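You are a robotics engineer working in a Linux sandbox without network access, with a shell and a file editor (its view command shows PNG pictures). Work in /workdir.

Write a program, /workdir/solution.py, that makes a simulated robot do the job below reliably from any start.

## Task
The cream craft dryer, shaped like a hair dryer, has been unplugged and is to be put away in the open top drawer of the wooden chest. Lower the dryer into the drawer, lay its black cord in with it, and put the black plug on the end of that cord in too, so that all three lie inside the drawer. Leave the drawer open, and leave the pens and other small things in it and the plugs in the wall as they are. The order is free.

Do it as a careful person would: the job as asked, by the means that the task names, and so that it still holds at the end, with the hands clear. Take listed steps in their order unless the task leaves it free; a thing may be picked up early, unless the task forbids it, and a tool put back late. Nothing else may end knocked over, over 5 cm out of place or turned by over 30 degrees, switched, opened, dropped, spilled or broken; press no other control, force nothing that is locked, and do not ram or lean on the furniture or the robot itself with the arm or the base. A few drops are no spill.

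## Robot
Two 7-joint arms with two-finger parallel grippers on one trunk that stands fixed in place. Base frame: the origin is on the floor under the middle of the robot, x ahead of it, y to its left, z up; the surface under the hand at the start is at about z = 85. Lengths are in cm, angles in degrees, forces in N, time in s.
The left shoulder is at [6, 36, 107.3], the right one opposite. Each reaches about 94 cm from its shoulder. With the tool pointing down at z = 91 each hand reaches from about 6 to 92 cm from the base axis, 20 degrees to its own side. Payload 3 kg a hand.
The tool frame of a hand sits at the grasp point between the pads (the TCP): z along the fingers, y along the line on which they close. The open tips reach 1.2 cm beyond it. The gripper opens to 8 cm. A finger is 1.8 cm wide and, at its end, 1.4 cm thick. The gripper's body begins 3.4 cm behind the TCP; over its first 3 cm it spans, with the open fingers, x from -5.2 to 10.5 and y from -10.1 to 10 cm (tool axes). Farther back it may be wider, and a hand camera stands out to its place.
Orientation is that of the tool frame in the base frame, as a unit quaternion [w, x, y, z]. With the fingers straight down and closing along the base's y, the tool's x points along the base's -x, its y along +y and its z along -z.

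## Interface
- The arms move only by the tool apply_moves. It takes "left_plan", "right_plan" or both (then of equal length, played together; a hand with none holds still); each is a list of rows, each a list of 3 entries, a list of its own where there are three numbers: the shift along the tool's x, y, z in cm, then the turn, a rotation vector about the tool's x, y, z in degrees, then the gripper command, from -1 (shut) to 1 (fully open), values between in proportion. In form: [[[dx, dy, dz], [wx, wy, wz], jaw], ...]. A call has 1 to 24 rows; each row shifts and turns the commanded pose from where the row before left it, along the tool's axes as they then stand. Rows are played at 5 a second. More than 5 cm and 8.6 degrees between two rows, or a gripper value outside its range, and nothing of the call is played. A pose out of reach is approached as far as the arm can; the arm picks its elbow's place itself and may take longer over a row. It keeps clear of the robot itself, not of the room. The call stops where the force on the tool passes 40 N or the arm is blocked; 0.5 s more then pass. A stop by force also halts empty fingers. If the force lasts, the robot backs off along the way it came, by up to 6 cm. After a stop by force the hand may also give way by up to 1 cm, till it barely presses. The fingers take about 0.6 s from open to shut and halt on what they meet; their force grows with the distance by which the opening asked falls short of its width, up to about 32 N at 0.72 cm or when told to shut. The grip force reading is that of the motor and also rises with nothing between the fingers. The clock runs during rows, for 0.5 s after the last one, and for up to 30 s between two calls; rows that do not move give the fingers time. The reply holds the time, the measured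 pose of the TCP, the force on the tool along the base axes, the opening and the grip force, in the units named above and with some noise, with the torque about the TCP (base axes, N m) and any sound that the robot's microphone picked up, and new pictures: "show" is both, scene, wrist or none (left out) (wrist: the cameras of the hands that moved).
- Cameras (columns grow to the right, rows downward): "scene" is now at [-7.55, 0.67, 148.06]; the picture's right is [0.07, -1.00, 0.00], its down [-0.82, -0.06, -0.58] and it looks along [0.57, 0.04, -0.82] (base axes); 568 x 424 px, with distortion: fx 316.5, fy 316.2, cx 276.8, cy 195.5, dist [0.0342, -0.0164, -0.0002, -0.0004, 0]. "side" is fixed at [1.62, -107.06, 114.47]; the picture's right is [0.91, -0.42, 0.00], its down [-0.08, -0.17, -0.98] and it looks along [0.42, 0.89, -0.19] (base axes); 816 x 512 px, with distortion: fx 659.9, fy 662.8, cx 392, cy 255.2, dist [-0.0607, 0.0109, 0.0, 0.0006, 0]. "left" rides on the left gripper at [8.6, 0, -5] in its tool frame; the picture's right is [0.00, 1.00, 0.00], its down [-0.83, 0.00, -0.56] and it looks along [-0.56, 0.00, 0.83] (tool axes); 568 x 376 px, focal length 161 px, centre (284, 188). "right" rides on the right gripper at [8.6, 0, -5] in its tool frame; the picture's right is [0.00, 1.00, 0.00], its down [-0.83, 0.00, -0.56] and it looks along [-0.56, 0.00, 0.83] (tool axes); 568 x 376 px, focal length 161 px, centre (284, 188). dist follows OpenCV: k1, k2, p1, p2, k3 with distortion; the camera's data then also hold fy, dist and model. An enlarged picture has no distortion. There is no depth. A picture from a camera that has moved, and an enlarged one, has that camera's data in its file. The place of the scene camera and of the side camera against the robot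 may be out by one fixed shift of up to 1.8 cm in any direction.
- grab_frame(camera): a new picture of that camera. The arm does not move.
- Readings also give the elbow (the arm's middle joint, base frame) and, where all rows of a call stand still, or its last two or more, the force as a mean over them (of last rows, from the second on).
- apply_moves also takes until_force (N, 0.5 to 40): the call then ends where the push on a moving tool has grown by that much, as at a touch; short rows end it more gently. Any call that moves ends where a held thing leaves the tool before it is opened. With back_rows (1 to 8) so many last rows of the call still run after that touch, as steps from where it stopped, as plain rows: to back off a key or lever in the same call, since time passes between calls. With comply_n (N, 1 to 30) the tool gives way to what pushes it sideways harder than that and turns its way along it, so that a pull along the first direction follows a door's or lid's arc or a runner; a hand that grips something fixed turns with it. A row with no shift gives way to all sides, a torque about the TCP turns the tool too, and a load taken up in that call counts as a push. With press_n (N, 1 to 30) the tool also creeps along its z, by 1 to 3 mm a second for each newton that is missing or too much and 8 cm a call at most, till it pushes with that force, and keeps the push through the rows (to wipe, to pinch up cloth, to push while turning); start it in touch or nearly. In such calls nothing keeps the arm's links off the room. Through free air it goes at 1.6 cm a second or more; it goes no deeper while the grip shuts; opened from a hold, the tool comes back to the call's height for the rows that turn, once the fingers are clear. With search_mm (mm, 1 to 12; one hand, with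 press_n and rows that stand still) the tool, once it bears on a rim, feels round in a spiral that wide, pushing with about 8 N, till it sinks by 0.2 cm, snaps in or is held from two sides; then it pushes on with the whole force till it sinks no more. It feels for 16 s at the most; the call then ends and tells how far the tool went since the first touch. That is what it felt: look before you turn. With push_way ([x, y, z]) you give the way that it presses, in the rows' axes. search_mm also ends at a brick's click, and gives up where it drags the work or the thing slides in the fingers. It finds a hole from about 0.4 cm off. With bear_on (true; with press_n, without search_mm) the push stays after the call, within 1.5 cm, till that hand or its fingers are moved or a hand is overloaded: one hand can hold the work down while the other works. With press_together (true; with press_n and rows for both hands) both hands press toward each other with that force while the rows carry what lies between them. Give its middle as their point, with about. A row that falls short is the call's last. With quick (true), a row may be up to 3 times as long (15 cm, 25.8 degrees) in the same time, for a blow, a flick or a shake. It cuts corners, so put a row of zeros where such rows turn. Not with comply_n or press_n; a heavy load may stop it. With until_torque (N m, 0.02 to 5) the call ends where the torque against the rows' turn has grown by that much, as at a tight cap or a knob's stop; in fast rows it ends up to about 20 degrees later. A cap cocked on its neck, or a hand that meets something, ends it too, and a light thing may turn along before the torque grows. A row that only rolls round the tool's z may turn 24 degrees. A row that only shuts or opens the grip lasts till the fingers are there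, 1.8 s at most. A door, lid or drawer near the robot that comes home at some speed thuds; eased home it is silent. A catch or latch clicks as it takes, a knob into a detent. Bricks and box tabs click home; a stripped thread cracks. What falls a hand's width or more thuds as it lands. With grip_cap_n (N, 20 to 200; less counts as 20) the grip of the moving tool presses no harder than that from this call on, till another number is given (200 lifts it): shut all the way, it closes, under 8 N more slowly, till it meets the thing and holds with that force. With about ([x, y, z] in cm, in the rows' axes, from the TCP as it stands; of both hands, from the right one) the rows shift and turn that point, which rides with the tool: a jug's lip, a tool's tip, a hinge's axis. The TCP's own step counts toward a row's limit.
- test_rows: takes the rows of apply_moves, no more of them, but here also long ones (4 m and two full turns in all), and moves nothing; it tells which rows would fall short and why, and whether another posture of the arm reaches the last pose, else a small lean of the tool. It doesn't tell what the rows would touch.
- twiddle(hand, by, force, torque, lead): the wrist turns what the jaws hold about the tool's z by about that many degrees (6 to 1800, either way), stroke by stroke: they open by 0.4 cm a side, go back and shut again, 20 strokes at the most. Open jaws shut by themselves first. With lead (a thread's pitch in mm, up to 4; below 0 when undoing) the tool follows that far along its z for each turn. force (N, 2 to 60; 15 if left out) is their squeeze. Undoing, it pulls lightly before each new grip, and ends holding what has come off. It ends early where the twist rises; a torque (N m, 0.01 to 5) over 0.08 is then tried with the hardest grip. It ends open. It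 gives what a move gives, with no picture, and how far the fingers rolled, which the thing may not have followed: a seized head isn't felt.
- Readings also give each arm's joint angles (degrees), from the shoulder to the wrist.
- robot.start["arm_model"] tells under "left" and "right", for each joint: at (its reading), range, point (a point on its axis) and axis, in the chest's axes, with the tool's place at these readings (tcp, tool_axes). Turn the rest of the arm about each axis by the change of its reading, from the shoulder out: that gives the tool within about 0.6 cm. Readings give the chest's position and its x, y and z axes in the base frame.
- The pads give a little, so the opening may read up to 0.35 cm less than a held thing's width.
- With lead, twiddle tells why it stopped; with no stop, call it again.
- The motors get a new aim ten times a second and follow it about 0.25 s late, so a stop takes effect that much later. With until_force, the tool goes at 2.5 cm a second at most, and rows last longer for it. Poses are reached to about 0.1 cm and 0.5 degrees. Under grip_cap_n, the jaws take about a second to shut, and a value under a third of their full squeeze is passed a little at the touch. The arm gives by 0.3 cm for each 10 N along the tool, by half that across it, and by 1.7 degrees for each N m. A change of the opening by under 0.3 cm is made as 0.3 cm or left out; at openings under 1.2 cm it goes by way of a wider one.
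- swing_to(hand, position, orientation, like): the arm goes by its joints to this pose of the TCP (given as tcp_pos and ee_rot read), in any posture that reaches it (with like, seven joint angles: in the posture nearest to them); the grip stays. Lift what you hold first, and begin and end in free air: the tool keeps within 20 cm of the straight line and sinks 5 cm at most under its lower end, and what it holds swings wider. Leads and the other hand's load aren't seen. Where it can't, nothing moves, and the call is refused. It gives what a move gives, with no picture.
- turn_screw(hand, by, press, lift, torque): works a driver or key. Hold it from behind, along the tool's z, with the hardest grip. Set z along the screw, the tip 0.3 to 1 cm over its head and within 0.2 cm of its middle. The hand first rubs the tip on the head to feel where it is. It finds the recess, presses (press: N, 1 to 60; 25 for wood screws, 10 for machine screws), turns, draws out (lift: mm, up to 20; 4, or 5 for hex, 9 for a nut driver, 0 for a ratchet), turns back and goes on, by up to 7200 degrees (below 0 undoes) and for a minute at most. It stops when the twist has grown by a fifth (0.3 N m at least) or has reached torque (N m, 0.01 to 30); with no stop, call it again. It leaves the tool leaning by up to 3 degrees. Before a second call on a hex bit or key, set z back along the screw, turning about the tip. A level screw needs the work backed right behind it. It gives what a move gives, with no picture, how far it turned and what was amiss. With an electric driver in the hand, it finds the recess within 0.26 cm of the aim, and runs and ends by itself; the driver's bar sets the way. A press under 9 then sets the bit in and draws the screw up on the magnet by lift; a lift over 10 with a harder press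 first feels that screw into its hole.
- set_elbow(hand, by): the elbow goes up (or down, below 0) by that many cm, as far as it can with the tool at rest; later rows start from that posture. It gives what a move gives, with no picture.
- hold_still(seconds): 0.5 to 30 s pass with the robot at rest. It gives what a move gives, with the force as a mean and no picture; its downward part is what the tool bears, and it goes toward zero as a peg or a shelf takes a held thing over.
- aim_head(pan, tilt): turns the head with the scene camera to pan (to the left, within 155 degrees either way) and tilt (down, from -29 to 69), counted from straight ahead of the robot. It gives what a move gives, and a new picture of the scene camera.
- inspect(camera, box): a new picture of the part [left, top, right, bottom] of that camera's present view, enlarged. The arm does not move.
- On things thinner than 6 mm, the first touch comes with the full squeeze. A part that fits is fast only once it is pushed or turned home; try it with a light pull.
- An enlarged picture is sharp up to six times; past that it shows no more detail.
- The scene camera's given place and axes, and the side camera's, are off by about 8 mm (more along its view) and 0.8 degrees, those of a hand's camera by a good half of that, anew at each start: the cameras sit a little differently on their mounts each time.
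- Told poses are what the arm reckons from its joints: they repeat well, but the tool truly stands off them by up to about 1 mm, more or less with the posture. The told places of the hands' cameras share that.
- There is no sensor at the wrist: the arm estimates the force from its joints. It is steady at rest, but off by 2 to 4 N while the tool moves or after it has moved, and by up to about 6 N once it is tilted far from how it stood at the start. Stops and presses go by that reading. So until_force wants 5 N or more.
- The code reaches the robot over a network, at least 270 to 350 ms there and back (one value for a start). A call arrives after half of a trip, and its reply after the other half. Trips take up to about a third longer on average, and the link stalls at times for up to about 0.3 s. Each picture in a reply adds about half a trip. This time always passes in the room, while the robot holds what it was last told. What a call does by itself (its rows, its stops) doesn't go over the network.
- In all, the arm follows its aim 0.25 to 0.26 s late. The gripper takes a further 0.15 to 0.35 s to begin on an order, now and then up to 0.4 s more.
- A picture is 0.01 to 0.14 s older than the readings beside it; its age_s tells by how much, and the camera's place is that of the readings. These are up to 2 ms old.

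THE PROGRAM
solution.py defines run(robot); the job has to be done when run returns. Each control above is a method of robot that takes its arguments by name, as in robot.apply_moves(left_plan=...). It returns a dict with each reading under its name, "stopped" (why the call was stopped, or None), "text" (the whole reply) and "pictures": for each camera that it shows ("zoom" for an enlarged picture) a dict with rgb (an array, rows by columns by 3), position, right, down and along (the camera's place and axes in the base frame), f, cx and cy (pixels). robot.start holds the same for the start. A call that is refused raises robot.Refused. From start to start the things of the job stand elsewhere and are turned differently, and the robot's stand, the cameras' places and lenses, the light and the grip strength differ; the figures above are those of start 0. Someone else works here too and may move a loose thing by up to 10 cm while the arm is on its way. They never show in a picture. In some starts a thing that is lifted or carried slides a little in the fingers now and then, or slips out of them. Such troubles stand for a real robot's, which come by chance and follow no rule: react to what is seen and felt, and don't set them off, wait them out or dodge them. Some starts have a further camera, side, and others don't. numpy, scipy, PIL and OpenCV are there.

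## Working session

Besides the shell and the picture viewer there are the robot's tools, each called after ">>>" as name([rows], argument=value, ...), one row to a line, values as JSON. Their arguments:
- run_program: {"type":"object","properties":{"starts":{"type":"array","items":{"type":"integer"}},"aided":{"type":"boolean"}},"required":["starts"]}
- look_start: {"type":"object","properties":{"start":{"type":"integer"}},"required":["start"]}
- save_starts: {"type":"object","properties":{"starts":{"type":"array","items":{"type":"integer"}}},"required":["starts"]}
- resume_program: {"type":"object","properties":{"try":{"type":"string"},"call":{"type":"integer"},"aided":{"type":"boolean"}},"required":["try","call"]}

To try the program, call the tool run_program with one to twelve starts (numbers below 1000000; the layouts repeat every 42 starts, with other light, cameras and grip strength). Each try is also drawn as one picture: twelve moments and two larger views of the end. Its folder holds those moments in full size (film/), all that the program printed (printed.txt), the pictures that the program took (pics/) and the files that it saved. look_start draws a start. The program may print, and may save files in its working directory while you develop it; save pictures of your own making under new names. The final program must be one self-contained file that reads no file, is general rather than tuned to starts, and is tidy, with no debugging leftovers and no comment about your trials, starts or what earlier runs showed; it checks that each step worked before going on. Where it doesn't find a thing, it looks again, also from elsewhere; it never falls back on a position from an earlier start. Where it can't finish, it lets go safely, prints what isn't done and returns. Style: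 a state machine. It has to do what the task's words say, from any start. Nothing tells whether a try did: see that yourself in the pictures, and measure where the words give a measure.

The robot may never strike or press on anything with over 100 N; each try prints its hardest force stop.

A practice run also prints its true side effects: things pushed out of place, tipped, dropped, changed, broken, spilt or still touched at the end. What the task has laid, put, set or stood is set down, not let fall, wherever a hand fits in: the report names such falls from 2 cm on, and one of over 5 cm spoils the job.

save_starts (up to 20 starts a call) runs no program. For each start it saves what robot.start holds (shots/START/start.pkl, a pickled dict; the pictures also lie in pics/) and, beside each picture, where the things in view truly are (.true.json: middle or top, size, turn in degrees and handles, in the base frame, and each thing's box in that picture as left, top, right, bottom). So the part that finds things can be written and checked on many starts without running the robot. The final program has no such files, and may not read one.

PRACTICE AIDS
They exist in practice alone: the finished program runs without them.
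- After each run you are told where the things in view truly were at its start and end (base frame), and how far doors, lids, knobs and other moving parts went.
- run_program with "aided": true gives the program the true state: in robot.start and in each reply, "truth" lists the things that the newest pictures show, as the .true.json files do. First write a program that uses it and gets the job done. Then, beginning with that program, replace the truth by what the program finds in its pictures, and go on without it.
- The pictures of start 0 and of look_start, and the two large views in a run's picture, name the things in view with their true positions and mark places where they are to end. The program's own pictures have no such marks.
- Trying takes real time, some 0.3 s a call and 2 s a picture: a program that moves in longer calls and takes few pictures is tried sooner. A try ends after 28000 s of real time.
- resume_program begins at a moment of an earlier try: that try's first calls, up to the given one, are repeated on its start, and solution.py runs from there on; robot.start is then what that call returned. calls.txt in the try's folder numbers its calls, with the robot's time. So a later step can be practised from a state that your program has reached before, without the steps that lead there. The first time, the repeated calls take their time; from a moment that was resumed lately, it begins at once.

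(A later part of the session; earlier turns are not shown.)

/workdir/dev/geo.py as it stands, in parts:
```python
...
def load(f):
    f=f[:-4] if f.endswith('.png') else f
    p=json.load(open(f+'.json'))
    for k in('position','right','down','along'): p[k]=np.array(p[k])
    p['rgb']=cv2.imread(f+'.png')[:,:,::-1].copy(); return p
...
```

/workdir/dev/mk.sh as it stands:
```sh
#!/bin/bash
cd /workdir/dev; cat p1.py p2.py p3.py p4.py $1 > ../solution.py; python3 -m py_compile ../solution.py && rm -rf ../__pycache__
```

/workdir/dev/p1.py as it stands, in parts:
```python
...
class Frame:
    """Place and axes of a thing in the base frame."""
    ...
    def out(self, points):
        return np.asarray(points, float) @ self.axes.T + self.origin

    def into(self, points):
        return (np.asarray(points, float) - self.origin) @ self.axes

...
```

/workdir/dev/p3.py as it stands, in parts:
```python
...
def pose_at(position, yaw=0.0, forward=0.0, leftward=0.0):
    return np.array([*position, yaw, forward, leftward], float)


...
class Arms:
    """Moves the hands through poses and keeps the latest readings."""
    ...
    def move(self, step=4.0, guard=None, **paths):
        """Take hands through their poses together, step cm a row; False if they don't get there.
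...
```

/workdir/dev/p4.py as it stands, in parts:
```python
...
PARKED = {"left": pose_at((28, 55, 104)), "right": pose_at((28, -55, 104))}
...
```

```bash
cd /workdir/dev; cat p3.py
```

```text
# ---------------------------------------------------------------- the arms' reach and room

# A pose is [x, y, z, yaw, forward lean, leftward lean]; with all angles 0 the fingers point
# straight down and close along y. A lean moves the fingertips that way from under the wrist.
OUTWARD = {"left": 1, "right": -1}
YAW_RANGE = {"left": (-200, 60), "right": (-90, 200)}
UPPER_ARM, FOREARM, LONGEST_REACH = 32.7, 39.3, 70.5
HAND_SPHERES = np.array([(0, y, z, 3.2) for y in (-7, -3.5, 0, 3.5, 7) for z in (-6.6, -8.4)]
                        + [(x, y, -4.4, 1.0) for x in (-1.8, 1.8) for y in (-9, -6, 6, 9)]
                        + [(8.6, 0, -5, 2.0), (6, 0, -8, 2.0), (-3, 0, -8, 2.5), (0, -5, -13, 3.5)]
                        + [(0, 0, z, 4.5) for z in (-13, -17, -21, -25)])


def pose_at(position, yaw=0.0, forward=0.0, leftward=0.0):
    return np.array([*position, yaw, forward, leftward], float)


def tool_at(pose):
    return Frame(pose[:3], turn(pose[5], -pose[4]) @ turn(z=pose[3]) @ np.diag([-1.0, 1, -1]))


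def shifted(pose, shift):
    return pose_at(pose[:3] + shift, *pose[3:])


def backed(pose, distance):
    return shifted(pose, -distance * tool_at(pose).axes[:, 2])


def steps(path, shift, swing):
    """Poses along a path, at most so many cm and degrees apart. A waypoint may hold several hands' poses."""
    for start, end in zip(path, path[1:]):
        far, wide = (np.linalg.norm(part, axis=-1).max() for part in np.split(end - start, 2, axis=-1))
        yield from np.linspace(start, end, int(max(far / shift, wide / swing)) + 2)[1:]


def arm_spheres(side, pose):
    """Spheres (x, y, z, radius) round the hand and forearm, and the wrist's distance from the shoulder."""
    tool, shoulder = tool_at(pose), np.array([6, 36 * OUTWARD[side], 107.3])
    fingers, ahead = tool.axes[:, 2], unit(tool.origin - shoulder)
    outward = unit(ahead - (ahead @ fingers) * fingers)
    for _ in range(4):
        across = ahead - (ahead @ fingers) * fingers
        offset = unit(across + max(0.3 - across @ outward, 0) * outward)
        wrist = tool.origin - 20.7 * fingers - 8.8 * offset
        reach, line = np.linalg.norm(wrist - shoulder), unit(wrist - shoulder)
        rise = unit(UP - line[2] * line)
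        along = min((UPPER_ARM ** 2 - FOREARM ** 2 + reach ** 2) / (2 * reach), UPPER_ARM)
        elbow = shoulder + along * line + np.sqrt(UPPER_ARM ** 2 - along ** 2) * rise
        forearm = unit(wrist - elbow)
        ahead = forearm - 0.215 * unit(rise - (rise @ forearm) * forearm)
    inward = np.cross(fingers, offset) * OUTWARD[side]
    links = [(*wrist, 5.3), (*(wrist + 4.4 * offset), 5.0), (*(wrist + 8 * inward), 4.5)]
    links += [(*(wrist - back * forearm), 6.0) for back in (7, 14, 21, 28)]
    hand = np.column_stack([tool.out(HAND_SPHERES[:, :3]), HAND_SPHERES[:, 3]])
    return np.vstack([hand, links]), reach


class Block:
    """An obstacle: a box in some frame, widened all round its z axis by a radius."""

    def __init__(self, frame, xs, ys, zs, radius=0.0):
        limits = np.array([xs, ys, zs], float)
        self.frame, self.radius = frame, radius
        self.middle, self.half = limits.mean(axis=1), np.ptp(limits, axis=1) / 2

    def distance(self, points):
        gap = np.maximum(np.abs(self.frame.into(points) - self.middle) - self.half, 0)
        return np.hypot(np.maximum(np.hypot(gap[:, 0], gap[:, 1]) - self.radius, 0), gap[:, 2])


def chest_blocks(chest, opening):
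    width = (-TOP_HALF_WIDTH, TOP_HALF_WIDTH)
    return [Block(chest, (0, TOP_DEPTH), width, (-TOP_THICKNESS, 0)),
            Block(chest, (TOP_DEPTH, TOP_DEPTH + 20), width, (0, 60)),
            Block(chest, (-opening - FRONT_THICKNESS, -opening - 0.9), width, (FLOOR, -TOP_THICKNESS)),
            Block(chest, (-opening - FRONT_THICKNESS, -opening), width, (FLOOR, RAIL)),
            Block(chest, (-opening, 0), (DRAWER_HALF_WIDTH, DRAWER_HALF_WIDTH + 2), (FLOOR, RAIL)),
            Block(chest, (-opening, 0), (-DRAWER_HALF_WIDTH - 2, -DRAWER_HALF_WIDTH), (FLOOR, RAIL))]


def lamp_blocks(lamp):
    """The lamp's shade, arm and foot, with room to spare, as it is only seen from afar."""
    parts = [((-22, -22), (31, 38), 8.5), ((-21, -19), (38, 47), 6), ((-18, -6), (32, 44), 3),
             ((-6, 4), (26, 36), 2.5), ((2, 5), (16, 30), 2.5), ((0, 3), (0, 16), 2.5), ((0, 0), (0, 1), 7.5)]
    return [Block(lamp, xs, (0, 0), zs, radius) for xs, zs, radius in parts]


def handle_block(dryer):
    return Block(dryer, (-5.1, -1.7), (-14, -4), (-2.6, 0.2))


def barrel_block(dryer):
    return Block(dryer, (-3.5, 4.1), (0, 0), (-BARREL_RADIUS, BARREL_RADIUS), BARREL_RADIUS)


def crowding(side, path, blocks, wanted=1.5):
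    """0 if the arm reaches all along a path and keeps the wanted room from the blocks, else more."""
    spheres, reaches = zip(*(arm_spheres(side, pose) for pose in [path[0], *steps(path, 4, 20)]))
    spheres = np.vstack(spheres)
    room = np.array([(block.distance(spheres[:, :3]) - spheres[:, 3]).min() for block in blocks])
    return (np.maximum(wanted - room, 0) ** 2).sum() + 5 * max(max(reaches) - LONGEST_REACH, 0)


def grip_yaws(side, closing):
    """The yaws at which a hand closes along a direction."""
    low, high = YAW_RANGE[side]
    return np.arange((heading(closing) - 90 - low) % 180 + low, high, 180)


# ---------------------------------------------------------------- moving and looking

FULL_OPENING = 8.0


class Arms:
    """Moves the hands through poses and keeps the latest readings."""

    def __init__(self, robot):
        self.robot, self.reading = robot, robot.start
        self.opening = {side: FULL_OPENING for side in OUTWARD}

    def tool(self, side):
        w, x, y, z = self.reading[side + "_ee_rot"]
        return Frame(self.reading[side + "_tcp_pos"], Rotation.from_quat([x, y, z, w]).as_matrix())

    def pose(self, side):
        tool = self.tool(side)
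        fingers = tool.axes[:, 2]
        lean = np.degrees(np.arccos(np.clip(-fingers[2], -1, 1)))
        forward, leftward = lean * fingers[:2] / max(np.hypot(*fingers[:2]), 1e-9)
        low = np.mean(YAW_RANGE[side]) - 180
        yaw = (heading(-turn(leftward, -forward).T @ tool.axes[:, 0]) - low) % 360 + low
        return pose_at(tool.origin, yaw, forward, leftward)

    def body(self, side):
        """Convex parts that enclose a hand and its forearm, with room to spare."""
        ball = rounded_box((1, 1, 1), 1)
        balls = [sphere[:3] + (sphere[3] + 3) * ball for sphere in arm_spheres(side, self.pose(side))[0]]
        hand = [*balls[:len(HAND_SPHERES)], self.tool(side).origin + 4 * ball]
        return [np.vstack(hand), np.vstack([*balls[len(HAND_SPHERES) - 1:], self.reading[side + "_elbow"] + 8 * ball])]

    def miss(self, side, pose):
        return np.linalg.norm(self.tool(side).origin - pose[:3])

    def width(self, side):
        return self.reading[side + "_width"]

    def holds(self, side):
        return self.opening[side] == 0 and self.width(side) > 0.3

    def move(self, step=4.0, guard=None, **paths):
        """Take hands through their poses together, step cm a row; False if they don't get there.

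        With guard, the move ends where the push on a hand has grown by so many newtons.
        """
        ways = np.array([np.vstack([self.pose(side), path]) for side, path in paths.items()]).swapaxes(0, 1)
        poses, plans = list(steps(ways, step, 7.5)), {}
        for index, side in enumerate(paths):
            frames = [self.tool(side)] + [tool_at(pose[index]) for pose in poses]
            plans[side + "_plan"] = [[a.into(b.origin).tolist(),
                                      Rotation.from_matrix(a.axes.T @ b.axes).as_rotvec(degrees=True).tolist(),
                                      2 * self.opening[side] / FULL_OPENING - 1] for a, b in zip(frames, frames[1:])]
        options = {"until_force": guard} if guard else {}
        for first in range(0, len(poses), 24):
            rows = {name: plan[first:first + 24] for name, plan in plans.items()}
            self.reading = self.robot.apply_moves(**rows, **options)
            if self.reading["stopped"]:
                self.reading = self.robot.hold_still(seconds=0.5)
                return False
        return all(self.miss(side, pose) < 2.5 for side, pose in zip(paths, poses[-1]))

    def feel(self, side, pose, slack):
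        """Go slowly towards a pose until the hand bears on something; a touch over slack short is tried again."""
        for _ in range(3):
            before = self.miss(side, pose)
            self.move(step=0.4, guard=6, **{side: pose})
            if not slack < self.miss(side, pose) < before - 0.25:
                break

    def grip(self, **openings):
        self.opening.update(openings)
        rows = {side + "_plan": [[[0, 0, 0], [0, 0, 0], 2 * opening / FULL_OPENING - 1]] * 2
                for side, opening in openings.items()}
        self.reading = self.robot.apply_moves(**rows)


class Eyes:
    """Takes pictures, with what has been learnt of each camera's true place and tone."""

    def __init__(self, robot, arms):
        self.robot, self.arms = robot, arms
        self.correction = {camera: np.zeros(3) for camera in ("scene", "left", "right")}
        self.tone = {}

    def picture(self, camera):
        return self.robot.grab_frame(camera=camera)["pictures"][camera]

    def view(self, camera, picture=None):
        shift = self.correction[camera]
        hidden = [part for side in OUTWARD if side != camera for part in self.arms.body(side)]
        if camera != "scene":
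            tool, opening = self.arms.tool(camera), self.arms.width(camera)
            shift = tool.axes @ shift
            hidden += [tool.out(part) for part in (PALM, finger(1, opening), finger(-1, opening))]
        return View(picture or self.picture(camera), shift, hidden, self.tone.get(camera))

    def close_up(self, camera, view, point, radius):
        """An enlarged view of what lies within radius of a point in the camera's present view."""
        half = max(radius * view.focal / view.depth(point), 20)
        corners = np.clip(view.project(point) + [[-half], [half]], 0, view.shape[::-1])
        zoom = self.robot.inspect(camera=camera, box=[int(c) for c in corners.flat])["pictures"]["zoom"]
        rgb = cv2.resize(zoom["rgb"], None, fx=0.5, fy=0.5, interpolation=cv2.INTER_AREA)
        halved = {name: zoom[name] / 2 for name in ("f", "fy", "cx", "cy") if name in zoom}
        return self.view(camera, dict(zoom, rgb=rgb, **halved))

    def calibrate_hand(self, side):
        pictures = [self.robot.start["pictures"][side], self.picture(side)]
        self.correction[side] = pad_correction(pictures, self.arms.tool(side))
```

```bash
cd /workdir/dev; cat p4.py
```

```text
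# ---------------------------------------------------------------- the job

HAND = {"plug": "left", "dryer": "right"}
SHAPE = {"plug": PLUG, "dryer": DRYER}
FIRM_WIDTHS = {"plug": (2.0, 4.3), "dryer": (6.6, 7.6)}
PARKED = {"left": pose_at((28, 55, 104)), "right": pose_at((28, -55, 104))}
HEAD_AIMS = ((8, 45), (-12, 45), (28, 45))
FAR, NEAR = 10.0, 4.5
MOST_VISITS = 10


class State(Enum):
    SURVEY = auto()
    FIND = auto()
    TAKE_PLUG = auto()
    TAKE_DRYER = auto()
    CARRY = auto()
    LOWER = auto()
    SET_DOWN = auto()
    CHECK = auto()
    GIVE_UP = auto()
    END = auto()


class Job:
    """The state machine. Each state is the method of the same name and returns the next state."""

    def __init__(self, robot):
        self.robot, self.arms = robot, Arms(robot)
        self.eyes = Eyes(robot, self.arms)
        self.visits = Counter()
        self.outside = {"dryer", "cord", "plug"}
        self.chest = self.opening = self.floor = self.lamp = None
        self.lying = {"plug": None, "dryer": None}
        self.blocks, self.routes = [], {}
        self.span, self.nozzle_yaw = 50.0, 0.0

    def run(self):
        state = State.SURVEY
        while state is not State.END:
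            self.visits[state] += 1
            if self.visits[state] > MOST_VISITS:
                state = State.GIVE_UP
            try:
                state = getattr(self, state.name.lower())()
            except self.robot.Refused as refusal:
                print("A move was refused:", refusal)
                state = State.END if state is State.GIVE_UP else State.GIVE_UP
        if self.outside:
            print("Not done. Not seen inside the drawer:", ", ".join(sorted(self.outside)))
        else:
            print("Done: the dryer, its cord and its plug lie inside the drawer.")

    # ---- what is where

    def place(self, x, y, z, yaw=0.0, forward=0.0, leftward=0.0):
        """A pose whose position is given in the chest's frame."""
        return pose_at(self.chest.out((x, y, z)), yaw, forward, leftward)

    def held(self):
        return [thing for thing, side in HAND.items() if self.arms.holds(side)]

    def firmly_held(self, thing):
        low, high = FIRM_WIDTHS[thing]
        return thing in self.held() and low < self.arms.width(HAND[thing]) < high

    def wanted(self):
        """The things that still have to be picked up."""
        return [thing for thing in HAND if thing in self.outside and thing not in self.held()]

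    def next_state(self):
        for thing in self.wanted():
            return State["TAKE_" + thing.upper()] if self.lying[thing] else State.FIND
        return State.CARRY if self.held() else State.CHECK

    def note(self, thing, frame):
        """Keep where a thing was seen and whether that is inside the drawer."""
        self.lying[thing] = frame
        self.outside.add(thing)
        if frame:
            x, y, z = self.chest.into(frame.out(np.vstack(SHAPE[thing]))).T
            if x.min() > -self.opening - 1.5 and abs(y).max() < DRAWER_HALF_WIDTH + 1.5 and z.max() < RAIL:
                self.outside.discard(thing)
        return frame

    # ---- looking

    def grounds(self, height):
        """Points at a height over the chest's top, and over the drawer's floor."""
        yield self.chest.out(grid((-4, TOP_DEPTH - 6), (-TOP_HALF_WIDTH, TOP_HALF_WIDTH), height, 0.5))
        yield self.chest.out(grid((-self.opening, DRAWER_LENGTH - self.opening),
                                  (-DRAWER_HALF_WIDTH, DRAWER_HALF_WIDTH), FLOOR + height - 1, 0.5))

    def lookout(self, side, x=-9.0, y=20.0):
        """A pose high over the drawer from which a hand's camera sees the drawer and the top."""
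        return self.place(x, y * OUTWARD[side], 23, 0, -18 - 0.8 * x)

    def overview(self):
        """Views from four places over the drawer, as (side, view)."""
        views = []
        for x, left_y, right_y in ((-18, 26, 14), (-6, 14, 26)):
            self.arms.move(left=self.lookout("left", x, left_y), right=self.lookout("right", x, right_y))
            views += [(side, self.eyes.view(side)) for side in OUTWARD]
        return views

    def vantages(self, side):
        """Views of the chest from one place after another, as (camera, view)."""
        for camera, pose in (("scene", PARKED[side]), (side, self.lookout(side)),
                             (side, self.place(-10, 4 * OUTWARD[side], 23, 0, 5)),
                             (side, self.place(-10, 28 * OUTWARD[side], 23, 0, 5))):
            self.arms.move(**{side: pose})
            yield camera, self.eyes.view(camera)

    def sight_dryer(self, camera, view, expected=None):
        """Look for the dryer, anywhere or only round an expected place."""
        for points in self.grounds(5.5):
            for spot in dryer_spots(view, points):
                if expected is None or np.linalg.norm(spot - expected) < 14:
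                    dryer = fit_dryer(view, spot, near=camera != "scene")
                    if dryer:
                        return self.note("dryer", dryer)
        return self.note("dryer", None)

    def sight_plug(self, camera, view, expected=None, close_ups=None):
        """Look for the plug, anywhere or only at an expected place.

        close_ups holds earlier ones to fit it to as well, and is left with those that agree.
        """
        close_ups = [] if close_ups is None else close_ups
        known = ((self.lying["dryer"], DRYER), (self.lamp, LAMP))
        others = [frame.out(part) for frame, parts in known if frame for part in parts]
        view.hide(others)
        for points in self.grounds(2.8):
            for spot in plug_spots(view, points):
                if expected is None or np.linalg.norm(spot - expected) < 5:
                    newest = self.eyes.close_up(camera, view, spot, 5.5).hide(others)
                    for earlier in ([close_ups[-2:]] if close_ups else []) + [[]]:
                        plug = fit_plug([*earlier, newest], spot)
                        if plug:
                            close_ups[:] = [*earlier, newest]
                            return self.note("plug", plug)
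        return self.note("plug", None)

    # ---- planning

    def gateway(self, side, pose):
        """A pose in front of the chest from which the way to a pose over its top is free."""
        y = np.clip(self.chest.into(pose[:3])[1], -25, 20)
        options = [self.place(-10, y - shift, z, *pose[3:]) for shift in (0, 4, 8, 12, 16) for z in (17, 13)]
        return min(options, key=lambda option: crowding(side, [option, pose], self.blocks, 3.0))

    def plan_plug_grasp(self):
        """Across the plug's level pair of faces, beside the pins, leaning as little as reach and room allow."""
        plug, dryer = self.lying["plug"], self.lying["dryer"]
        on_side = abs(plug.axes[2, 0]) > 0.7
        middle, opening = (plug.out((0, -1.45, 0)), FULL_OPENING) if on_side else (plug.origin, 6.2)
        blocks = self.blocks + ([barrel_block(dryer), handle_block(dryer)] if dryer else [])
        options = []
        for yaw, forward, leftward in product(grip_yaws("left", plug.axes[:, 2 if on_side else 0]),
                                              range(0, 46, 5), range(-15, 26, 5)):
            grasp = pose_at(middle - 0.7 * UP, yaw, forward, leftward)
            slant = abs(tool_at(grasp).axes[2, 1])
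            grasp[2] = max(grasp[2], TOP_HEIGHT + 1.8 + slant * opening / 2)
            cost = crowding("left", [backed(grasp, FAR), grasp, shifted(grasp, 3 * UP)], blocks, 2.0)
            cost += 6 * slant + 0.02 * np.hypot(forward, leftward)
            cost += 0.004 * abs(yaw) + 0.002 * abs(yaw - self.arms.pose("left")[3])
            options.append((cost, grasp))
        return min(options, key=lambda option: option[0])[1], opening

    def plan_dryer_grasp(self):
        """Across the barrel beside the handle, leaning towards the nozzle as it will in the drawer."""
        dryer = self.lying["dryer"]
        blocks = self.blocks + [handle_block(dryer)]
        nozzle = unit(dryer.axes[:2, 0])
        options = []
        for yaw, forward, leftward in product(grip_yaws("right", (-nozzle[1], nozzle[0])),
                                              range(-6, 44, 4), range(-16, 17, 4)):
            grasp = pose_at(dryer.out((0.2, 0, 0)) + 0.6 * UP, yaw, forward, leftward)
            cost = crowding("right", [backed(grasp, FAR), grasp, shifted(grasp, 3 * UP)], blocks)
            cost += 3 * abs(tool_at(grasp).axes[2, 1]) + 0.04 * np.linalg.norm(grasp[4:] - 10 * nozzle)
            cost += 0.01 * abs(yaw - heading(nozzle))
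            options.append((cost, grasp))
        return min(options, key=lambda option: option[0])[1]

    def plan_route(self, side, room, wished, height, poses):
        """Waypoints that bring a hand over the edge, down to a free spot of the floor and a little beyond.

        room tells for each floor point how much would be left round the thing if it were laid there,
        and poses are the hand's angles to choose from, best first.
        """
        points = self.floor[0][::2, ::2].reshape(-1, 3)
        misfit = np.maximum(1.5 - room[::2, ::2].ravel(), 0) ** 2
        misfit += 0.06 * np.linalg.norm(points[:, :2] - wished, axis=1) + 0.1 * np.maximum(points[:, 1] - wished[1], 0)
        misfit[points[:, 0] > -4.9] = np.inf
        options = []
        for index, (rank, angles) in product(np.argsort(misfit)[:120], enumerate(poses)):
            rest = self.place(*points[index, :2], FLOOR + height, *angles)
            options.append((misfit[index] + 0.1 * rank + 2 * crowding(side, [rest], self.blocks, 1.3), rest))
        rest = min(options, key=lambda option: option[0])[1]
        x, y, _ = self.chest.into(rest[:3])

        def route(gate):
            stages = ((0, 9.5), (gate, 9), (gate, -7))
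            return [self.place(stage_x, y, z, *rest[3:]) for stage_x, z in stages] + [backed(rest, 4), backed(rest, -1.2)]

        def cost(gate):
            return crowding(side, route(gate)[1:-1], self.blocks, 2.0) + 0.02 * abs(gate - x)

        return route(min(range(-17, -9), key=cost))

    def plan_dryer_route(self):
        """Nozzle to the back and handle to the right, with a hand's width left for the cord's bend."""
        pose = self.arms.pose("right")
        swing = heading(self.chest.axes[:, 0]) - self.nozzle_yaw - pose[3]
        yaw = (pose[3] + swing + 90) % 360 - 90
        forward, leftward, _ = turn(z=swing) @ (*pose[4:], 0)
        angles = [(yaw, np.clip(forward, 6, 16) - less, np.clip(leftward, -8, 8)) for less in (0, 4, 8)]
        footprint = np.zeros((61, 61), np.uint8)
        for part in DRYER:
            cv2.fillConvexPoly(footprint, cv2.convexHull(np.int32(np.rint(30 + 2 * part[:, 1::-1]))), 1)
        return self.plan_route("right", cv2.erode(self.floor[1], footprint), (-6, 22 - DRAWER_HALF_WIDTH), 4.3, angles)

    def plan_plug_route(self):
        """To the left and back, far enough from the dryer to draw the cord out, with room to topple."""
        angles = [(np.clip(self.arms.pose("left")[3], -15, 15), forward, 0) for forward in (4, 0)]
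        wished = (-5, min(22 - DRAWER_HALF_WIDTH + self.span, DRAWER_HALF_WIDTH - 12))
        return self.plan_route("left", self.floor[1] - 4.5, wished, 2.2, angles)

    # ---- moves

    def approach(self, side, grasp):
        """Go to FAR from a grasp; wide turns are made in front of the chest."""
        now, hover = self.arms.pose(side), backed(grasp, FAR)
        if np.linalg.norm(now[:3] - grasp[:3]) < 20 and abs(now[3] - grasp[3]) < 45:
            return self.arms.move(step=2.5, **{side: [shifted(now, UP * max(hover[2] - now[2], 0)), hover]})
        self.withdraw(side)
        return self.arms.move(**{side: [self.gateway(side, hover), hover]})

    def withdraw(self, side):
        """Bring an empty hand up out of the drawer, or back from over the top."""
        pose = self.arms.pose(side)
        x, y, z = self.chest.into(pose[:3])
        if z < 0 and x < 0:
            gate = self.place(-12, y, max(z, -7), *pose[3:])
            self.arms.move(step=2.5, **{side: [backed(pose, 4), gate, shifted(gate, 22 * UP)]})
        elif x > -5:
            raised = shifted(pose, UP * np.clip(13 - z, 0, 9))
            self.arms.move(step=3.0, **{side: [raised, self.gateway(side, raised)]})

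    def close_on(self, thing, grasp):
        """Go down to a grasp and shut the fingers, unless they meet something well short of it."""
        side = HAND[thing]
        self.arms.feel(side, grasp, 0.6)
        self.lying[thing] = None
        if self.arms.miss(side, grasp) < 1.3:
            self.arms.grip(**{side: 0})
        return self.firmly_held(thing)

    def let_go(self, side):
        """Open a hand just enough to free what it holds, draw it clear and open it fully."""
        if self.arms.opening[side] == 0:
            self.arms.grip(**{side: min(self.arms.width(side) + 1.6, FULL_OPENING)})
        self.withdraw(side)
        self.arms.grip(**{side: FULL_OPENING})

    def put_down(self, side):
        """Lower whatever a hand holds on to what is under it, and let go."""
        if self.arms.holds(side):
            pose = self.arms.pose(side)
            x, _, z = self.chest.into(pose[:3])
            ground = 0 if x > 0 and z > 0 else FLOOR
            self.arms.feel(side, shifted(pose, (ground + 1.4 - z) * UP), np.inf)
        self.let_go(side)

    def lift_plug(self):
        """Bring it low over the top to an open place; False if the hold is not fit for carrying."""
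        grasp = self.arms.pose("left")
        inward = (self.chest.out((10, 13, 0)) - grasp[:3]) * (1, 1, 0)
        first = np.clip(inward, -4, 4)
        path = [shifted(grasp, 0.3 * first + UP), shifted(grasp, first + 3 * UP), shifted(grasp, inward + 3 * UP)]
        awkward = abs(tool_at(grasp).axes[2, 1]) > 0.2 or grasp[3] < -125
        if awkward and np.linalg.norm(inward) > 8:
            self.arms.move(step=1.5, left=path)
            return False
        self.routes["plug"] = route = self.plan_plug_route()
        self.arms.move(step=1.5, left=[*path[:2], self.place(10, 13, 6, *route[0][3:])])
        return self.firmly_held("plug")

    def lift_dryer(self):
        """Lift it and turn it the way that it is to lie, still low over the top."""
        grasp = self.arms.pose("right")
        self.routes["dryer"] = route = self.plan_dryer_route()
        height = max(self.chest.into(grasp[:3])[2] + 3.5, 9.5)
        stand = self.place(13, self.chest.into(route[0][:3])[1], height, *route[0][3:])
        self.arms.move(step=1.2, right=[shifted(grasp, (-1, 0, 3)), shifted(grasp, (-3, 0, 3.5)), stand])
        return self.firmly_held("dryer")

    def follow(self, first, last, step):
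        """Take the holding hands along a part of their routes; False after a pull or a loss."""
        things = self.held()
        arrived = self.arms.move(step=step, guard=10, **{HAND[thing]: self.routes[thing][first:last] for thing in things})
        lost = [thing for thing in things if thing not in self.held()]
        for thing in lost:
            self.let_go(HAND[thing])
        if not arrived and not lost:
            self.span = min(self.span, self.arms.pose("left")[1] - self.arms.pose("right")[1]) - 4
            if "plug" in things:
                self.routes["plug"] = self.plan_plug_route()
        return arrived and not lost

    # ---- states

    def survey(self):
        """Find the chest from afar, then measure it and the free floor of its drawer from above."""
        self.arms.move(**PARKED)
        pan, tilt = HEAD_AIMS[(self.visits[State.SURVEY] - 1) % len(HEAD_AIMS)]
        picture = self.robot.aim_head(pan=pan, tilt=tilt)["pictures"]["scene"]
        self.chest = rough = find_chest(self.eyes.view("scene", picture))
        if rough is None:
            return State.SURVEY
        self.arms.move(**{side: self.lookout(side) for side in OUTWARD})
        for side in OUTWARD:
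            self.eyes.calibrate_hand(side)
        views = self.overview()
        self.arms.move(**PARKED)
        self.chest, self.opening = refine_chest([view for _, view in views], rough)
        if np.linalg.norm(self.chest.origin - rough.origin) > 6:
            return State.SURVEY
        self.eyes.correction["scene"] += self.chest.origin - rough.origin
        scene = self.eyes.view("scene", picture)
        grey = self.chest.out(grid((-15, -2), (-30, 30), FLOOR, 1.0))
        for camera, view in views + [("scene", scene)]:
            self.eyes.tone[camera] = view.balance(grey)
        self.floor = floor_room([view for _, view in views], self.chest, self.opening)
        self.lamp = find_lamp(scene, self.chest)
        self.blocks = chest_blocks(self.chest, self.opening) + (lamp_blocks(self.lamp) if self.lamp else [])
        self.sight_dryer("scene", scene)
        self.sight_plug("scene", scene)
        return self.next_state()

    def find(self):
        """Look for the next thing to pick up from one place after another."""
        thing = self.wanted()[0]
        sight = self.sight_plug if thing == "plug" else self.sight_dryer
        any(sight(camera, view) for camera, view in self.vantages(HAND[thing]))
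        return self.next_state()

    def take_plug(self):
        """Close in on the plug until two near looks agree with the grasp, then lift it."""
        close_ups = []

        def look():
            """How far the plug is from where it was last seen, or None if it is gone."""
            before = self.lying["plug"].origin
            plug = self.sight_plug("left", self.eyes.view("left"), before, close_ups)
            return plug.origin - before if plug else None

        for _ in range(4):
            grasp, self.arms.opening["left"] = self.plan_plug_grasp()
            shift = look() if self.approach("left", grasp) else None
            if shift is None:
                break
            if np.linalg.norm(shift) > 3.5:
                continue
            grasp = shifted(grasp, shift)
            if not self.arms.move(step=2.0, guard=8, left=backed(grasp, NEAR)) or look() is None:
                break
            final, self.arms.opening["left"] = self.plan_plug_grasp()
            if len(close_ups) < 2 or np.linalg.norm((final - grasp) / (2, 2, 2, 30, 20, 20)) > 1:
                continue
            self.arms.move(step=2.0, guard=8, left=backed(final, NEAR))
            if self.close_on("plug", final) and self.lift_plug():
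                return self.next_state()
            break
        self.put_down("left")
        return State.FIND

    def take_dryer(self):
        """Close in on the dryer until two near looks agree with the grasp, then lift it."""
        def look():
            return self.sight_dryer("right", self.eyes.view("right"), self.lying["dryer"].origin)

        for _ in range(4):
            grasp = self.plan_dryer_grasp()
            far = self.approach("right", grasp) and look()
            if not far:
                break
            final = self.plan_dryer_grasp()
            if np.linalg.norm((final - grasp) / (3.5, 3.5, 3.5, 20, 15, 15)) > 1:
                continue
            near = self.arms.move(step=2.0, guard=8, right=backed(final, 6)) and look()
            if not near:
                break
            if np.linalg.norm(near.out(GRILLE) - far.out(GRILLE), axis=1).max() > 1.2:
                continue
            self.nozzle_yaw = heading(near.axes[:, 0]) - final[3]
            if self.close_on("dryer", final) and self.lift_dryer():
                return self.next_state()
            break
        self.put_down("right")
        return State.FIND

    def carry(self):
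        """Bring what is held out over the drawer, drawing the cord off the top between the hands."""
        return State.LOWER if self.follow(0, 2, 2.5) else self.next_state()

    def lower(self):
        """Go down past the chest's edge to just above the floor."""
        highest = max(self.chest.into(self.arms.pose(HAND[thing])[:3])[2] for thing in self.held())
        if self.follow(2 if highest > -6.5 else 3, 4, 2.0):
            return State.SET_DOWN
        return State.LOWER if self.held() else State.CHECK

    def set_down(self):
        """Lower each thing until it bears on the floor, and only then let go."""
        things = self.held()
        for thing in reversed(things):
            self.arms.feel(HAND[thing], self.routes[thing][-1], 2.0)
        for thing in things:
            self.let_go(HAND[thing])
        return State.CHECK

    def check(self):
        views = self.overview()
        self.outside = set()
        self.arms.move(**PARKED)
        return State.END

    def give_up(self):
        """Put down what is held on whatever is under it, and draw the hands clear."""
        for thing in self.held():
            self.put_down(HAND[thing])
        self.arms.move(**PARKED)
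        return State.END


def run(robot):
    Job(robot).run()
```

```bash
cd /workdir/dev; cat dbg.py; echo -----; cat e1.py; echo -----; cat e2.py; echo ----; cat ends.py logs.sh fits.py ed.py
```

```text
# ======== development wrapper (not part of the final program)
import pickle, traceback, time
LOG=open('log.txt','w')
def say(*a): print(*a,file=LOG); LOG.flush()
HOME={'pencil0':(39.4,-7.8,-99),'pencil1':(40.5,31.2,-121),'eraser0':(51.9,-17.1,-91),'eraser1':(60.8,42,-61),'marker pen':(50.4,4.4,-88),'art brush':(61.3,18.5,-89),'highlighter':(61.1,-5.3,-95)}
class Spy:
    def __init__(s,robot): s.r=robot; s.start=robot.start; s.Refused=robot.Refused; s.T={}; s.take(robot.start); s.n=0
    def take(s,o):
        for t in o.get('truth',[]):
            n=t['name']
            if n in('pencil','eraser'): n+=str(int(t['centre'][1]>19))
            s.T[n]=t
    def __getattr__(s,n):
        def f(**k):
            o=getattr(s.r,n)(**k); s.take(o); s.n+=1; s.t=o.get('t',0)
            if o.get('stopped') and not('as was asked' in o['stopped'] and k.get('until_force')==6):
                say('  STOP',s.n,o['t'],o['stopped'][:60],*[(h[0],(np.array(o[h+'_tcp_pos'])-OO()).round(1).tolist(),o[h+'_ft_force'],o[h+'_width']) for h in('left','right') if h+'_plan' in k])
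            return o
        return f
def OO(): return J.chest.origin if J.chest else np.zeros(3)
def rel(p): return '('+' '.join('%.1f'%v for v in p[:3]-OO())+'|'+' '.join('%.0f'%v for v in p[3:])+')'
def wrap(name,after):
    f=getattr(Job,name)
    def g(self,*a,**k):
        r=f(self,*a,**k); after(self,r,*a); return r
    setattr(Job,name,g)
SEQ=[]; VIEWS=[]
for st in State:
    if st is not State.END: wrap(st.name.lower(),lambda j,r,st=st:SEQ.append(f'{st.name[:6]}@{j.robot.n}'))
def closed(j,r,thing,grasp):
    t=j.robot.T.get('craft dryer'+(' plug' if thing=='plug' else '')); e=''
    if t: e=(grasp[:3]-(np.array(t['centre'])+(turn(z=t['yaw'])@[-.1,5.1,.3] if thing=='dryer' else 0))).round(1)
    say(' ',thing,rel(grasp),'off',e,'w',j.arms.width(HAND[thing]),'' if r else 'MISSED')
wrap('close_on',closed)
wrap('overview',lambda j,r:VIEWS.append((r,j.chest,j.opening,dict(j.robot.T))))
def pens(T):
    if not T: return ''
    O=np.array(T['top craft chest drawer inside']['top'])-[49.2,10,63.6]; s=''
    for n,t in T.items():
        if n in HOME:
            c=np.array(t['centre'])-O; d=np.hypot(*(c[:2]-HOME[n][:2])); a=(t['yaw']-HOME[n][2]+90)%180-90
            if d>.4 or abs(a)>2: s+=f' {n} {d:.1f} {a:.0f};'
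    return s
_lg=Job.let_go
def lg(j,side):
    if j.arms.pose(side)[2]<80 and j.arms.opening[side]==0:
        if j.robot.T: j.robot.grab_frame(camera=side)
        say('  rel',side[0],rel(j.arms.pose(side)),'gate %.0f'%(j.routes['plug' if side=='left' else 'dryer'][1][0]-OO()[0]),pens(j.robot.T))
    return _lg(j,side)
Job.let_go=lg
_vi=View.__init__
def vi(s,*a): s.hid=[]; _vi(s,*a); s.args=({k:v for k,v in a[0].items()},a[1] if a[1:] else 0)
_hi=View.hide
def hi(s,p): s.hid+=list(p); return _hi(s,p)
View.hide=hi
View.__init__=vi
def pack(v): return (*v.args,list(v.hid),(v.white,v.cast))
def packf(f): return f and (f.origin,f.axes)
FITS=[]; _fp=fit_plug; _fd=fit_dryer
def fit_plug(views,spot):
    r=_fp(views,spot); FITS.append(('plug',J.robot.n,[pack(v) for v in views],spot,packf(r),J.robot.T.get('craft dryer plug'))); SEQ.append('p' if r else '!p'); return r
def fit_dryer(view,spot,near):
    r=_fd(view,spot,near); FITS.append(('dryer',J.robot.n,[pack(view)],spot,packf(r),J.robot.T.get('craft dryer'),near)); SEQ.append('d' if r else '!d'); return r
def run(robot):
    global J
    J=Job(Spy(robot))
    try: J.run()
    except Exception: say(traceback.format_exc()); raise
    finally:
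        T=J.robot.T; s=''
        if T:
            O=np.array(T['top craft chest drawer inside']['top'])-[49.2,10,63.6]
            s='END'+pens(T)+f" cordtop {T['craft dryer cord']['top_z']} plug "+rel(np.array(T['craft dryer plug']['centre']))
        say(' ',' '.join(SEQ),'t=%.0f'%J.robot.t); say(' ',s,'OUTSIDE' if J.outside else 'ok',*J.outside)
        pickle.dump(dict(views=[([(h,pack(w)) for h,w in r],packf(c),o,t) for r,c,o,t in VIEWS],fits=FITS),open('views.pkl','wb'))
-----

def fk(robot,side,q):
    m=robot.start['arm_model'][side]; J=[dict(point=p,axis=a,at=t) for p,a,t in zip(m['point'],m['axis'],m['at'])]
    R=np.eye(3); t=np.zeros(3); pts=[]
    for j,a in zip(J,q):
        p=np.array(j['point']); pts.append(R@p+t)
        r=Rotation.from_rotvec(np.array(j['axis'])*np.radians(a-j['at'])).as_matrix()
        t=R@(p-r@p)+t; R=R@r
    return np.array(pts)+[0,0,107.31]
def run(robot):
    T={t['name']:t for t in robot.start['truth']}; O=np.array(T['top craft chest drawer inside']['top'])-[49.2,10,63.6]
    f=open('log.txt','w'); print(O,file=f)
    c=Frame(O+[55,10,85],np.eye(3)); a=Arms(robot); P=lambda x,y,z,*r:pose_at(c.out((x,y,z)),*r)
    for side,y,x,zz in (('left',27,-3.5,2.6),('right',-18,-6,4.3)):
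        for yaw,lean in ((0,10),(-15,6),(15,14)) if side=='left' else ((0,10),):
            a.move(**{side:[P(-10,y/2,17),P(10,y/2,12,yaw,lean),P(-11,y,9,yaw,lean),P(-11,y,-7,yaw,lean)]})
            ok=a.move(step=2,guard=8,**{side:P(x,y,FLOOR+zz,yaw,lean)}); q=a.reading[side+'_joint angles']; W=fk(robot,side,q)
            S,reach=arm_spheres(side,a.pose(side))
            print(side,yaw,lean,ok,q,'wrist',c.into(W[5]).round(1),'model',c.into(S[-7,:3]).round(1),'elbow',c.into(a.reading[side+'_elbow']).round(0),file=f)
            a.move(step=2,**{side:[P(-11,y,-7,yaw,lean),P(-11,y,15,yaw,lean)]})
        a.move(**{side:PARKED[side]})
    f.close()
-----

def fk(robot,side,q):
    m=robot.start['arm_model'][side]; J=[dict(point=p,axis=a,at=t) for p,a,t in zip(m['point'],m['axis'],m['at'])]
    R=np.eye(3); t=np.zeros(3); pts=[]
    for j,a in zip(J,q):
        p=np.array(j['point']); pts.append(R@p+t)
        r=Rotation.from_rotvec(np.array(j['axis'])*np.radians(a-j['at'])).as_matrix()
        t=R@(p-r@p)+t; R=R@r
    return np.array(pts)+[0,0,107.31]
def run(robot):
    T={t['name']:t for t in robot.start['truth']}; O=np.array(T['top craft chest drawer inside']['top'])-[49.2,10,63.6]
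    f=open('log.txt','w'); print(O,file=f)
    c=Frame(O+[55,10,85],np.eye(3)); a=Arms(robot); P=lambda x,y,z,*r:pose_at(c.out((x,y,z)),*r)
    side='left'; a.move(right=PARKED['right'])
    for hist in (-104,50):
      for yaw,lean,left,el in ((0,4,0,0),(0,4,0,1),(0,0,0,0),(0,0,0,1),(0,0,5,0),(0,4,5,0),(0,0,10,0),(-25,0,0,0)):
        x,y=-6,23.7
        a.move(left=[PARKED['left'],P(-10,10,14,hist),P(4,12,8,hist),P(10,13,8,yaw,lean,left),P(-10,y,9,yaw,lean,left)])
        if el: a.reading=robot.set_elbow(hand='left',by=10)
        q0=a.reading['left_joint angles']
        ok=a.move(step=1,left=[P(-10,y,-7,yaw,lean,left),P(x,y,-13,yaw,lean,left)]); q1=a.reading['left_joint angles']
        ok=a.move(step=.5,guard=8,left=P(x,y,-19,yaw,lean,left)); q=a.reading['left_joint angles']; W=fk(robot,side,q)
        print(hist,(yaw,lean,left,el),ok,'q5,q6',q0[4:6],q1[4:6],q[4:6],'q3',q0[2],q[2],'wrist',c.into(W[5]).round(0),file=f)
        a.move(step=3,left=[P(-11,y,-7,yaw,lean,left),P(-11,y,15,yaw,lean,left)])
    f.close()
----
from show import *
run=sys.argv[1]; ims=[]; labs=[]
ds=[f'../runs/{run}_start{n}' for n in sys.argv[2:]] or sorted(glob.glob(f'../runs/{run}_start*'),key=lambda d:int(d.split('start')[1]))
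exec(open('p1.py').read()+open('p2.py').read())
for d in ds:
    V=pickle.load(open(d+'/views.pkl','rb'))['views']; vs,c,o,t=V[-1]; c=Frame(*c); v=View(*vs[1][1])
    pts=c.out(grid((-34,10),(-46,46),FLOOR+1,.2)); ims.append(v.sample(v.rgb,pts).clip(0,255).astype(np.uint8)[::-1,::-1]); labs.append(d.split('start')[1])
tile(ims,3,460,labels=labs)
#!/bin/bash
cd /workdir; for d in runs/$1_start*; do echo "== $d"; cat $d/log.txt; grep -v '^Done' $d/printed.txt; done
from t0 import *
import t0
vals=[]
_s=t0.surround; _t=t0.settle
def sur(*a): v=_s(*a); vals.append(round(float(v),2)); return v
def st(*a): r=_t(*a); vals.append(round(float(r[1]),2)); st.last=r[0]; return r
t0.surround=sur; t0.settle=st
ims=[];labs=[]
for arg in sys.argv[2:]:
    n,*calls=arg.split(':'); F=pickle.load(open(f'../runs/{sys.argv[1]}_start{n}/views.pkl','rb'))['fits']
    for f in F:
        kind,call,vs,spot,res,T=f[:6]
        if (str(call) in calls) if calls and calls[0] not in('plug','dryer') else (kind==calls[0] if calls else res is None):
            vals.clear(); views=[View(*a) for a in vs]; r=fit_plug(views,spot) if kind=='plug' else fit_dryer(views[0],spot,f[6]); F_=st.last
            ims.append(draw(views[-1],[F_.out(p) for p in (PLUG if kind=='plug' else DRYER)])); labs.append(f'{n}:{call} {len(vs)}v {vals} {"ok" if r else "NO"}')
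            if T: labs[-1]+=' e%.1f'%np.linalg.norm(F_.origin-T['centre'])
tile(ims,5,310,labels=labs)
def sub(f,*pairs):
    s=open(f).read()
    for a,b in zip(pairs[::2],pairs[1::2]):
        if isinstance(a,tuple):
            i=s.index(a[0]); j=s.index(a[1],i) if a[1] else len(s); s=s[:i]+b+s[j:]
        else:
            assert s.count(a)==1,(f,a,s.count(a)); s=s.replace(a,b)
    open(f,'w').write(s)
```

```bash
cd /workdir; ls runs | tail -30; cat runs/023_start4/log.txt; echo; cat runs/024_start13/log.txt | head -80
```

```text
019_start26
019_start30
019_start33
019_start4
019_start5
019_start6
019_start9
020_start0
020_start13
020_start30
020_start33
021_start0
021_start13
021_start16
021_start19
021_start30
021_start33
022_start0
022_start1
022_start4
023_start0
023_start13
023_start16
023_start30
023_start33
023_start36
023_start4
023_start7
024_start13
024_start19
  plug (1.3 13.0 1.8|-104 0 0) off [-0.2 -0.6 -0.1] w 3.56 
  dryer (22.4 -19.9 6.5|-1 10 0) off [0.1 0.1 0.3] w 7.16 
  STOP 35 99.9 stopped in row 6 (left hand): the arm was blocked (forearm o ('l', [-6.7, 22.7, -15.8], [-0.3, 0.4, -1.2], 3.56)
  STOP 37 103.0 stopped in row 4 (left hand): the arm was blocked (forearm o ('l', [-6.6, 22.7, -16.8], [0.4, 0.9, 0.7], 3.56)
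  STOP 39 105.6 stopped in row 2 (left hand): the arm was blocked (forearm o ('l', [-6.5, 22.7, -16.8], [0.3, 0.8, 0.6], 3.56)
  rel l (-6.5 22.7 -16.8|-15 4 -0) gate -10 
  rel r (-5.7 -17.3 -17.1|0 9 0) gate -10 
  d p SURVEY@13 p p TAKE_P@23 d d TAKE_D@30 CARRY@31 LOWER@32 SET_DO@48 CHECK@55 t=133
  END cordtop 69.0 plug (-4.3 28.2 -19.7|) ok

[0. 0. 0.]
-104 (0, 4, 0, 0) True q5,q6 [-21.6, 34.3] [53.5, 2.3] [55.8, -6.0] q3 -38.1 6.1 wrist [-14.  17.   1.]
-104 (0, 4, 0, 1) True q5,q6 [15.5, 33.7] [-80.1, 18.5] [-98.2, 29.0] q3 -149.9 -142.2 wrist [-10.  32.   2.]
-104 (0, 0, 0, 0) True q5,q6 [-46.4, 51.6] [-79.6, 30.0] [-88.9, 30.3] q3 -71.3 -142.4 wrist [-10.  32.   2.]
-104 (0, 0, 0, 1) True q5,q6 [-4.9, 38.1] [12.4, 4.3] [12.6, -1.2] q3 -12.0 0.2 wrist [-15.  23.   2.]
-104 (0, 0, 5, 0) True q5,q6 [-35.1, 44.9] [39.8, 9.1] [44.2, 2.3] q3 -55.9 -9.7 wrist [-14.  18.   1.]
-104 (0, 4, 5, 0) True q5,q6 [-47.4, 46.1] [-87.6, 29.6] [-100.8, 35.2] q3 -63.3 -140.2 wrist [-10.  30.   2.]
-104 (0, 0, 10, 0) True q5,q6 [-54.4, 58.9] [-85.6, 43.0] [-93.8, 43.4] q3 -70.6 -137.9 wrist [-9. 28.  3.]
-104 (-25, 0, 0, 0) False q5,q6 [-59.3, 62.7] [-90.8, 45.9] [-92.2, 45.8] q3 -76.6 -124.1 wrist [-11.  31.   7.]
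50 (0, 4, 0, 0) False q5,q6 [-27.1, 36.0] [62.5, 6.0] [74.9, -0.3] q3 -47.0 -1.2 wrist [-12.  16.   2.]
50 (0, 4, 0, 1) True q5,q6 [-12.7, 33.3] [29.0, -0.9] [27.9, -7.8] q3 -23.1 4.6 wrist [-16.  21.   1.]
50 (0, 0, 0, 0) True q5,q6 [-1.1, 37.8] [3.6, 4.8] [3.8, -2.1] q3 -1.7 0.4 wrist [-15.  24.   2.]
50 (0, 0, 0, 1) True q5,q6 [8.1, 38.7] [-24.4, 5.3] [-24.7, -1.2] q3 20.7 -1.2 wrist [-14.  27.   2.]
50 (0, 0, 5, 0) True q5,q6 [21.3, 40.7] [-73.6, 25.7] [-84.4, 24.2] q3 54.9 26.4 wrist [-9. 30.  2.]
50 (0, 4, 5, 0) False q5,q6 [34.8, 39.2] [71.3, 12.2] [95.5, 22.4] q3 63.6 143.9 wrist [-13.  14.   1.]
50 (0, 0, 10, 0) True q5,q6 [51.5, 56.8] [80.3, 36.0] [89.0, 33.7] q3 78.4 134.2 wrist [-12.  14.   0.]
50 (-25, 0, 0, 0) False q5,q6 [61.2, 64.9] [91.5, 48.5] [92.8, 48.0] q3 76.9 122.8 wrist [-12.  16.   7.]
```

```bash
cd /workdir/dev; python3 -c "
import pickle,glob
s=pickle.load(open(sorted(glob.glob('../shots/*/start.pkl'))[0],'rb'))
for k,v in s['arm_model']['left'].items(): print(k,v)
import numpy as np
for f in sorted(glob.glob('../shots/*/start.pkl'))[:12]:
    s=pickle.load(open(f,'rb')); print(f,s['left_joint angles'],s['right_joint angles'])
"
cat > e3.py <<'EOF'

def fk(robot,side,q):
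    m=robot.start['arm_model'][side]; J=[dict(point=p,axis=a,at=t) for p,a,t in zip(m['point'],m['axis'],m['at'])]
    R=np.eye(3); t=np.zeros(3); pts=[]
    for j,a in zip(J,q):
        p=np.array(j['point']); pts.append(R@p+t)
        r=Rotation.from_rotvec(np.array(j['axis'])*np.radians(a-j['at'])).as_matrix()
        t=R@(p-r@p)+t; R=R@r
    pts.append(R@np.array(m['tcp'])+t)
    return np.array(pts)+[0,0,107.31]
def run(robot):
    T={t['name']:t for t in robot.start['truth']}; O=np.array(T['top craft chest drawer inside']['top'])-[49.2,10,63.6]
    f=open('log.txt','w'); print(O,file=f)
    c=Frame(O+[55,10,85],np.eye(3)); a=Arms(robot); P=lambda x,y,z,*r:pose_at(c.out((x,y,z)),*r)
    side='left'; a.move(right=PARKED['right']); I=lambda q:np.round(q).astype(int).tolist()
    for hist in (-170,-104,50):
      for yaw,lean in ((np.clip(hist,-15,15),4),(0,0)):
        x,y=-6,23.7
        a.move(left=[PARKED['left'],P(-10,10,14,hist),P(4,12,8,hist),P(10,13,8,yaw,lean)])
        qa=np.array(a.reading['left_joint angles']); t0=a.reading['t']
        a.reading=robot.swing_to(hand='left',position=a.reading['left_tcp_pos'],orientation=a.reading['left_ee_rot'],like=robot.start['left_joint angles'])
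        qb=np.array(a.reading['left_joint angles']); dt=a.reading['t']-t0
        wander=(fk(robot,side,(qa+qb)/2)[-1]-fk(robot,side,qa)[-1]).round(1)
        a.move(step=1,left=P(-10,y,9,yaw,lean))
        q0=a.reading['left_joint angles']
        ok=a.move(step=1,left=[P(-10,y,-7,yaw,lean),P(x,y,-13,yaw,lean)])
        ok=a.move(step=.5,guard=8,left=P(x,y,-19,yaw,lean)); q=a.reading['left_joint angles']; W=fk(robot,side,q)
        print(hist,(int(yaw),lean),ok,I(qa),I(qb),'dt %.1f'%dt,wander,'gate',I(q0),'end',I(q),'wrist',I(c.into(W[5])),file=f)
        a.move(step=3,left=[P(-11,y,-7,yaw,lean),P(-11,y,15,yaw,lean)])
    f.close()
EOF
./mk.sh e3.py
```

```text
at [6.85, -5.26, 4.42, 120.4, 0.47, 64.85, 11.04]
range [[-164.0, 164.0], [-99.0, 99.0], [-164.0, 164.0], [6.0, 174.0], [-164.0, 164.0], [-33.0, 179.0], [-209.0, 119.0]]
point [[6.0, 36.0, 0.0], [6.0, 36.0, 0.0], [3.12, 36.35, 31.47], [11.18, 34.74, 32.22], [48.72, 27.33, 23.37], [48.72, 27.33, 23.37], [57.36, 25.64, 12.67]]
axis [[0.0, 0.0, -1.0], [0.1192, 0.9929, 0.0], [0.0911, -0.0109, -0.9958], [0.1952, 0.9807, 0.0071], [-0.8884, 0.1737, 0.4249], [0.1917, 0.9814, -0.0004], [0.0001, 0.0004, 1.0]]
slides [False, False, False, False, False, False, False]
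tcp [57.36, 25.64, 2.67]
tool_axes [[-1.0, 0.0003, 0.0001], [0.0003, 1.0, -0.0004], [-0.0001, -0.0004, -1.0]]
../shots/0/start.pkl [6.8, -5.3, 4.4, 120.4, 0.5, 64.9, 11.0] [6.3, -3.9, 5.1, 127.7, 0.4, 56.2, 11.1]
../shots/1/start.pkl [3.4, -31.0, -2.4, 139.8, -1.3, 71.2, 1.7] [15.7, 13.6, 4.0, 101.0, -1.1, 65.4, 19.9]
../shots/10/start.pkl [8.4, -11.0, 5.8, 131.8, 1.2, 59.2, 13.5] [-36.2, -20.4, 0.2, 144.4, 0.1, 56.2, -36.0]
../shots/11/start.pkl [3.9, -21.5, 6.6, 131.3, 2.6, 70.2, 9.4] [19.0, 3.6, 4.3, 103.4, -0.3, 73.1, 23.3]
../shots/12/start.pkl [4.4, -25.5, 5.6, 142.8, 2.7, 62.6, 8.2] [-35.9, -21.7, 0.0, 142.4, 0.0, 59.2, -36.0]
../shots/13/start.pkl [6.2, -9.3, 5.1, 131.9, 1.0, 57.3, 10.7] [9.3, -12.9, 7.3, 127.3, 1.7, 65.5, 15.6]
../shots/14/start.pkl [6.9, -11.7, 6.0, 128.0, 1.4, 63.8, 12.3] [19.4, -7.9, 5.8, 121.6, 0.9, 66.2, 24.8]
../shots/15/start.pkl [-5.7, -9.6, 1.5, 132.9, 0.3, 56.6, -4.2] [15.2, -10.4, 5.6, 122.1, 1.1, 68.3, 20.3]
../shots/16/start.pkl [0.9, -14.9, 1.3, 130.9, 0.3, 64.0, 2.0] [12.5, -8.5, 5.3, 124.9, 0.9, 63.6, 17.3]
../shots/17/start.pkl [-0.1, -12.5, 3.2, 137.0, 0.9, 55.3, 2.6] [13.8, 6.8, 5.1, 100.0, -0.6, 73.2, 19.0]
../shots/18/start.pkl [-1.7, -4.8, -0.3, 119.7, 0.0, 65.1, -1.9] [13.4, -3.8, 4.9, 126.4, 0.4, 57.4, 18.1]
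../shots/19/start.pkl [-4.8, -21.7, 0.4, 142.4, 0.2, 59.3, -4.5] [19.3, 10.2, 4.7, 109.1, -0.9, 60.8, 24.3]
```

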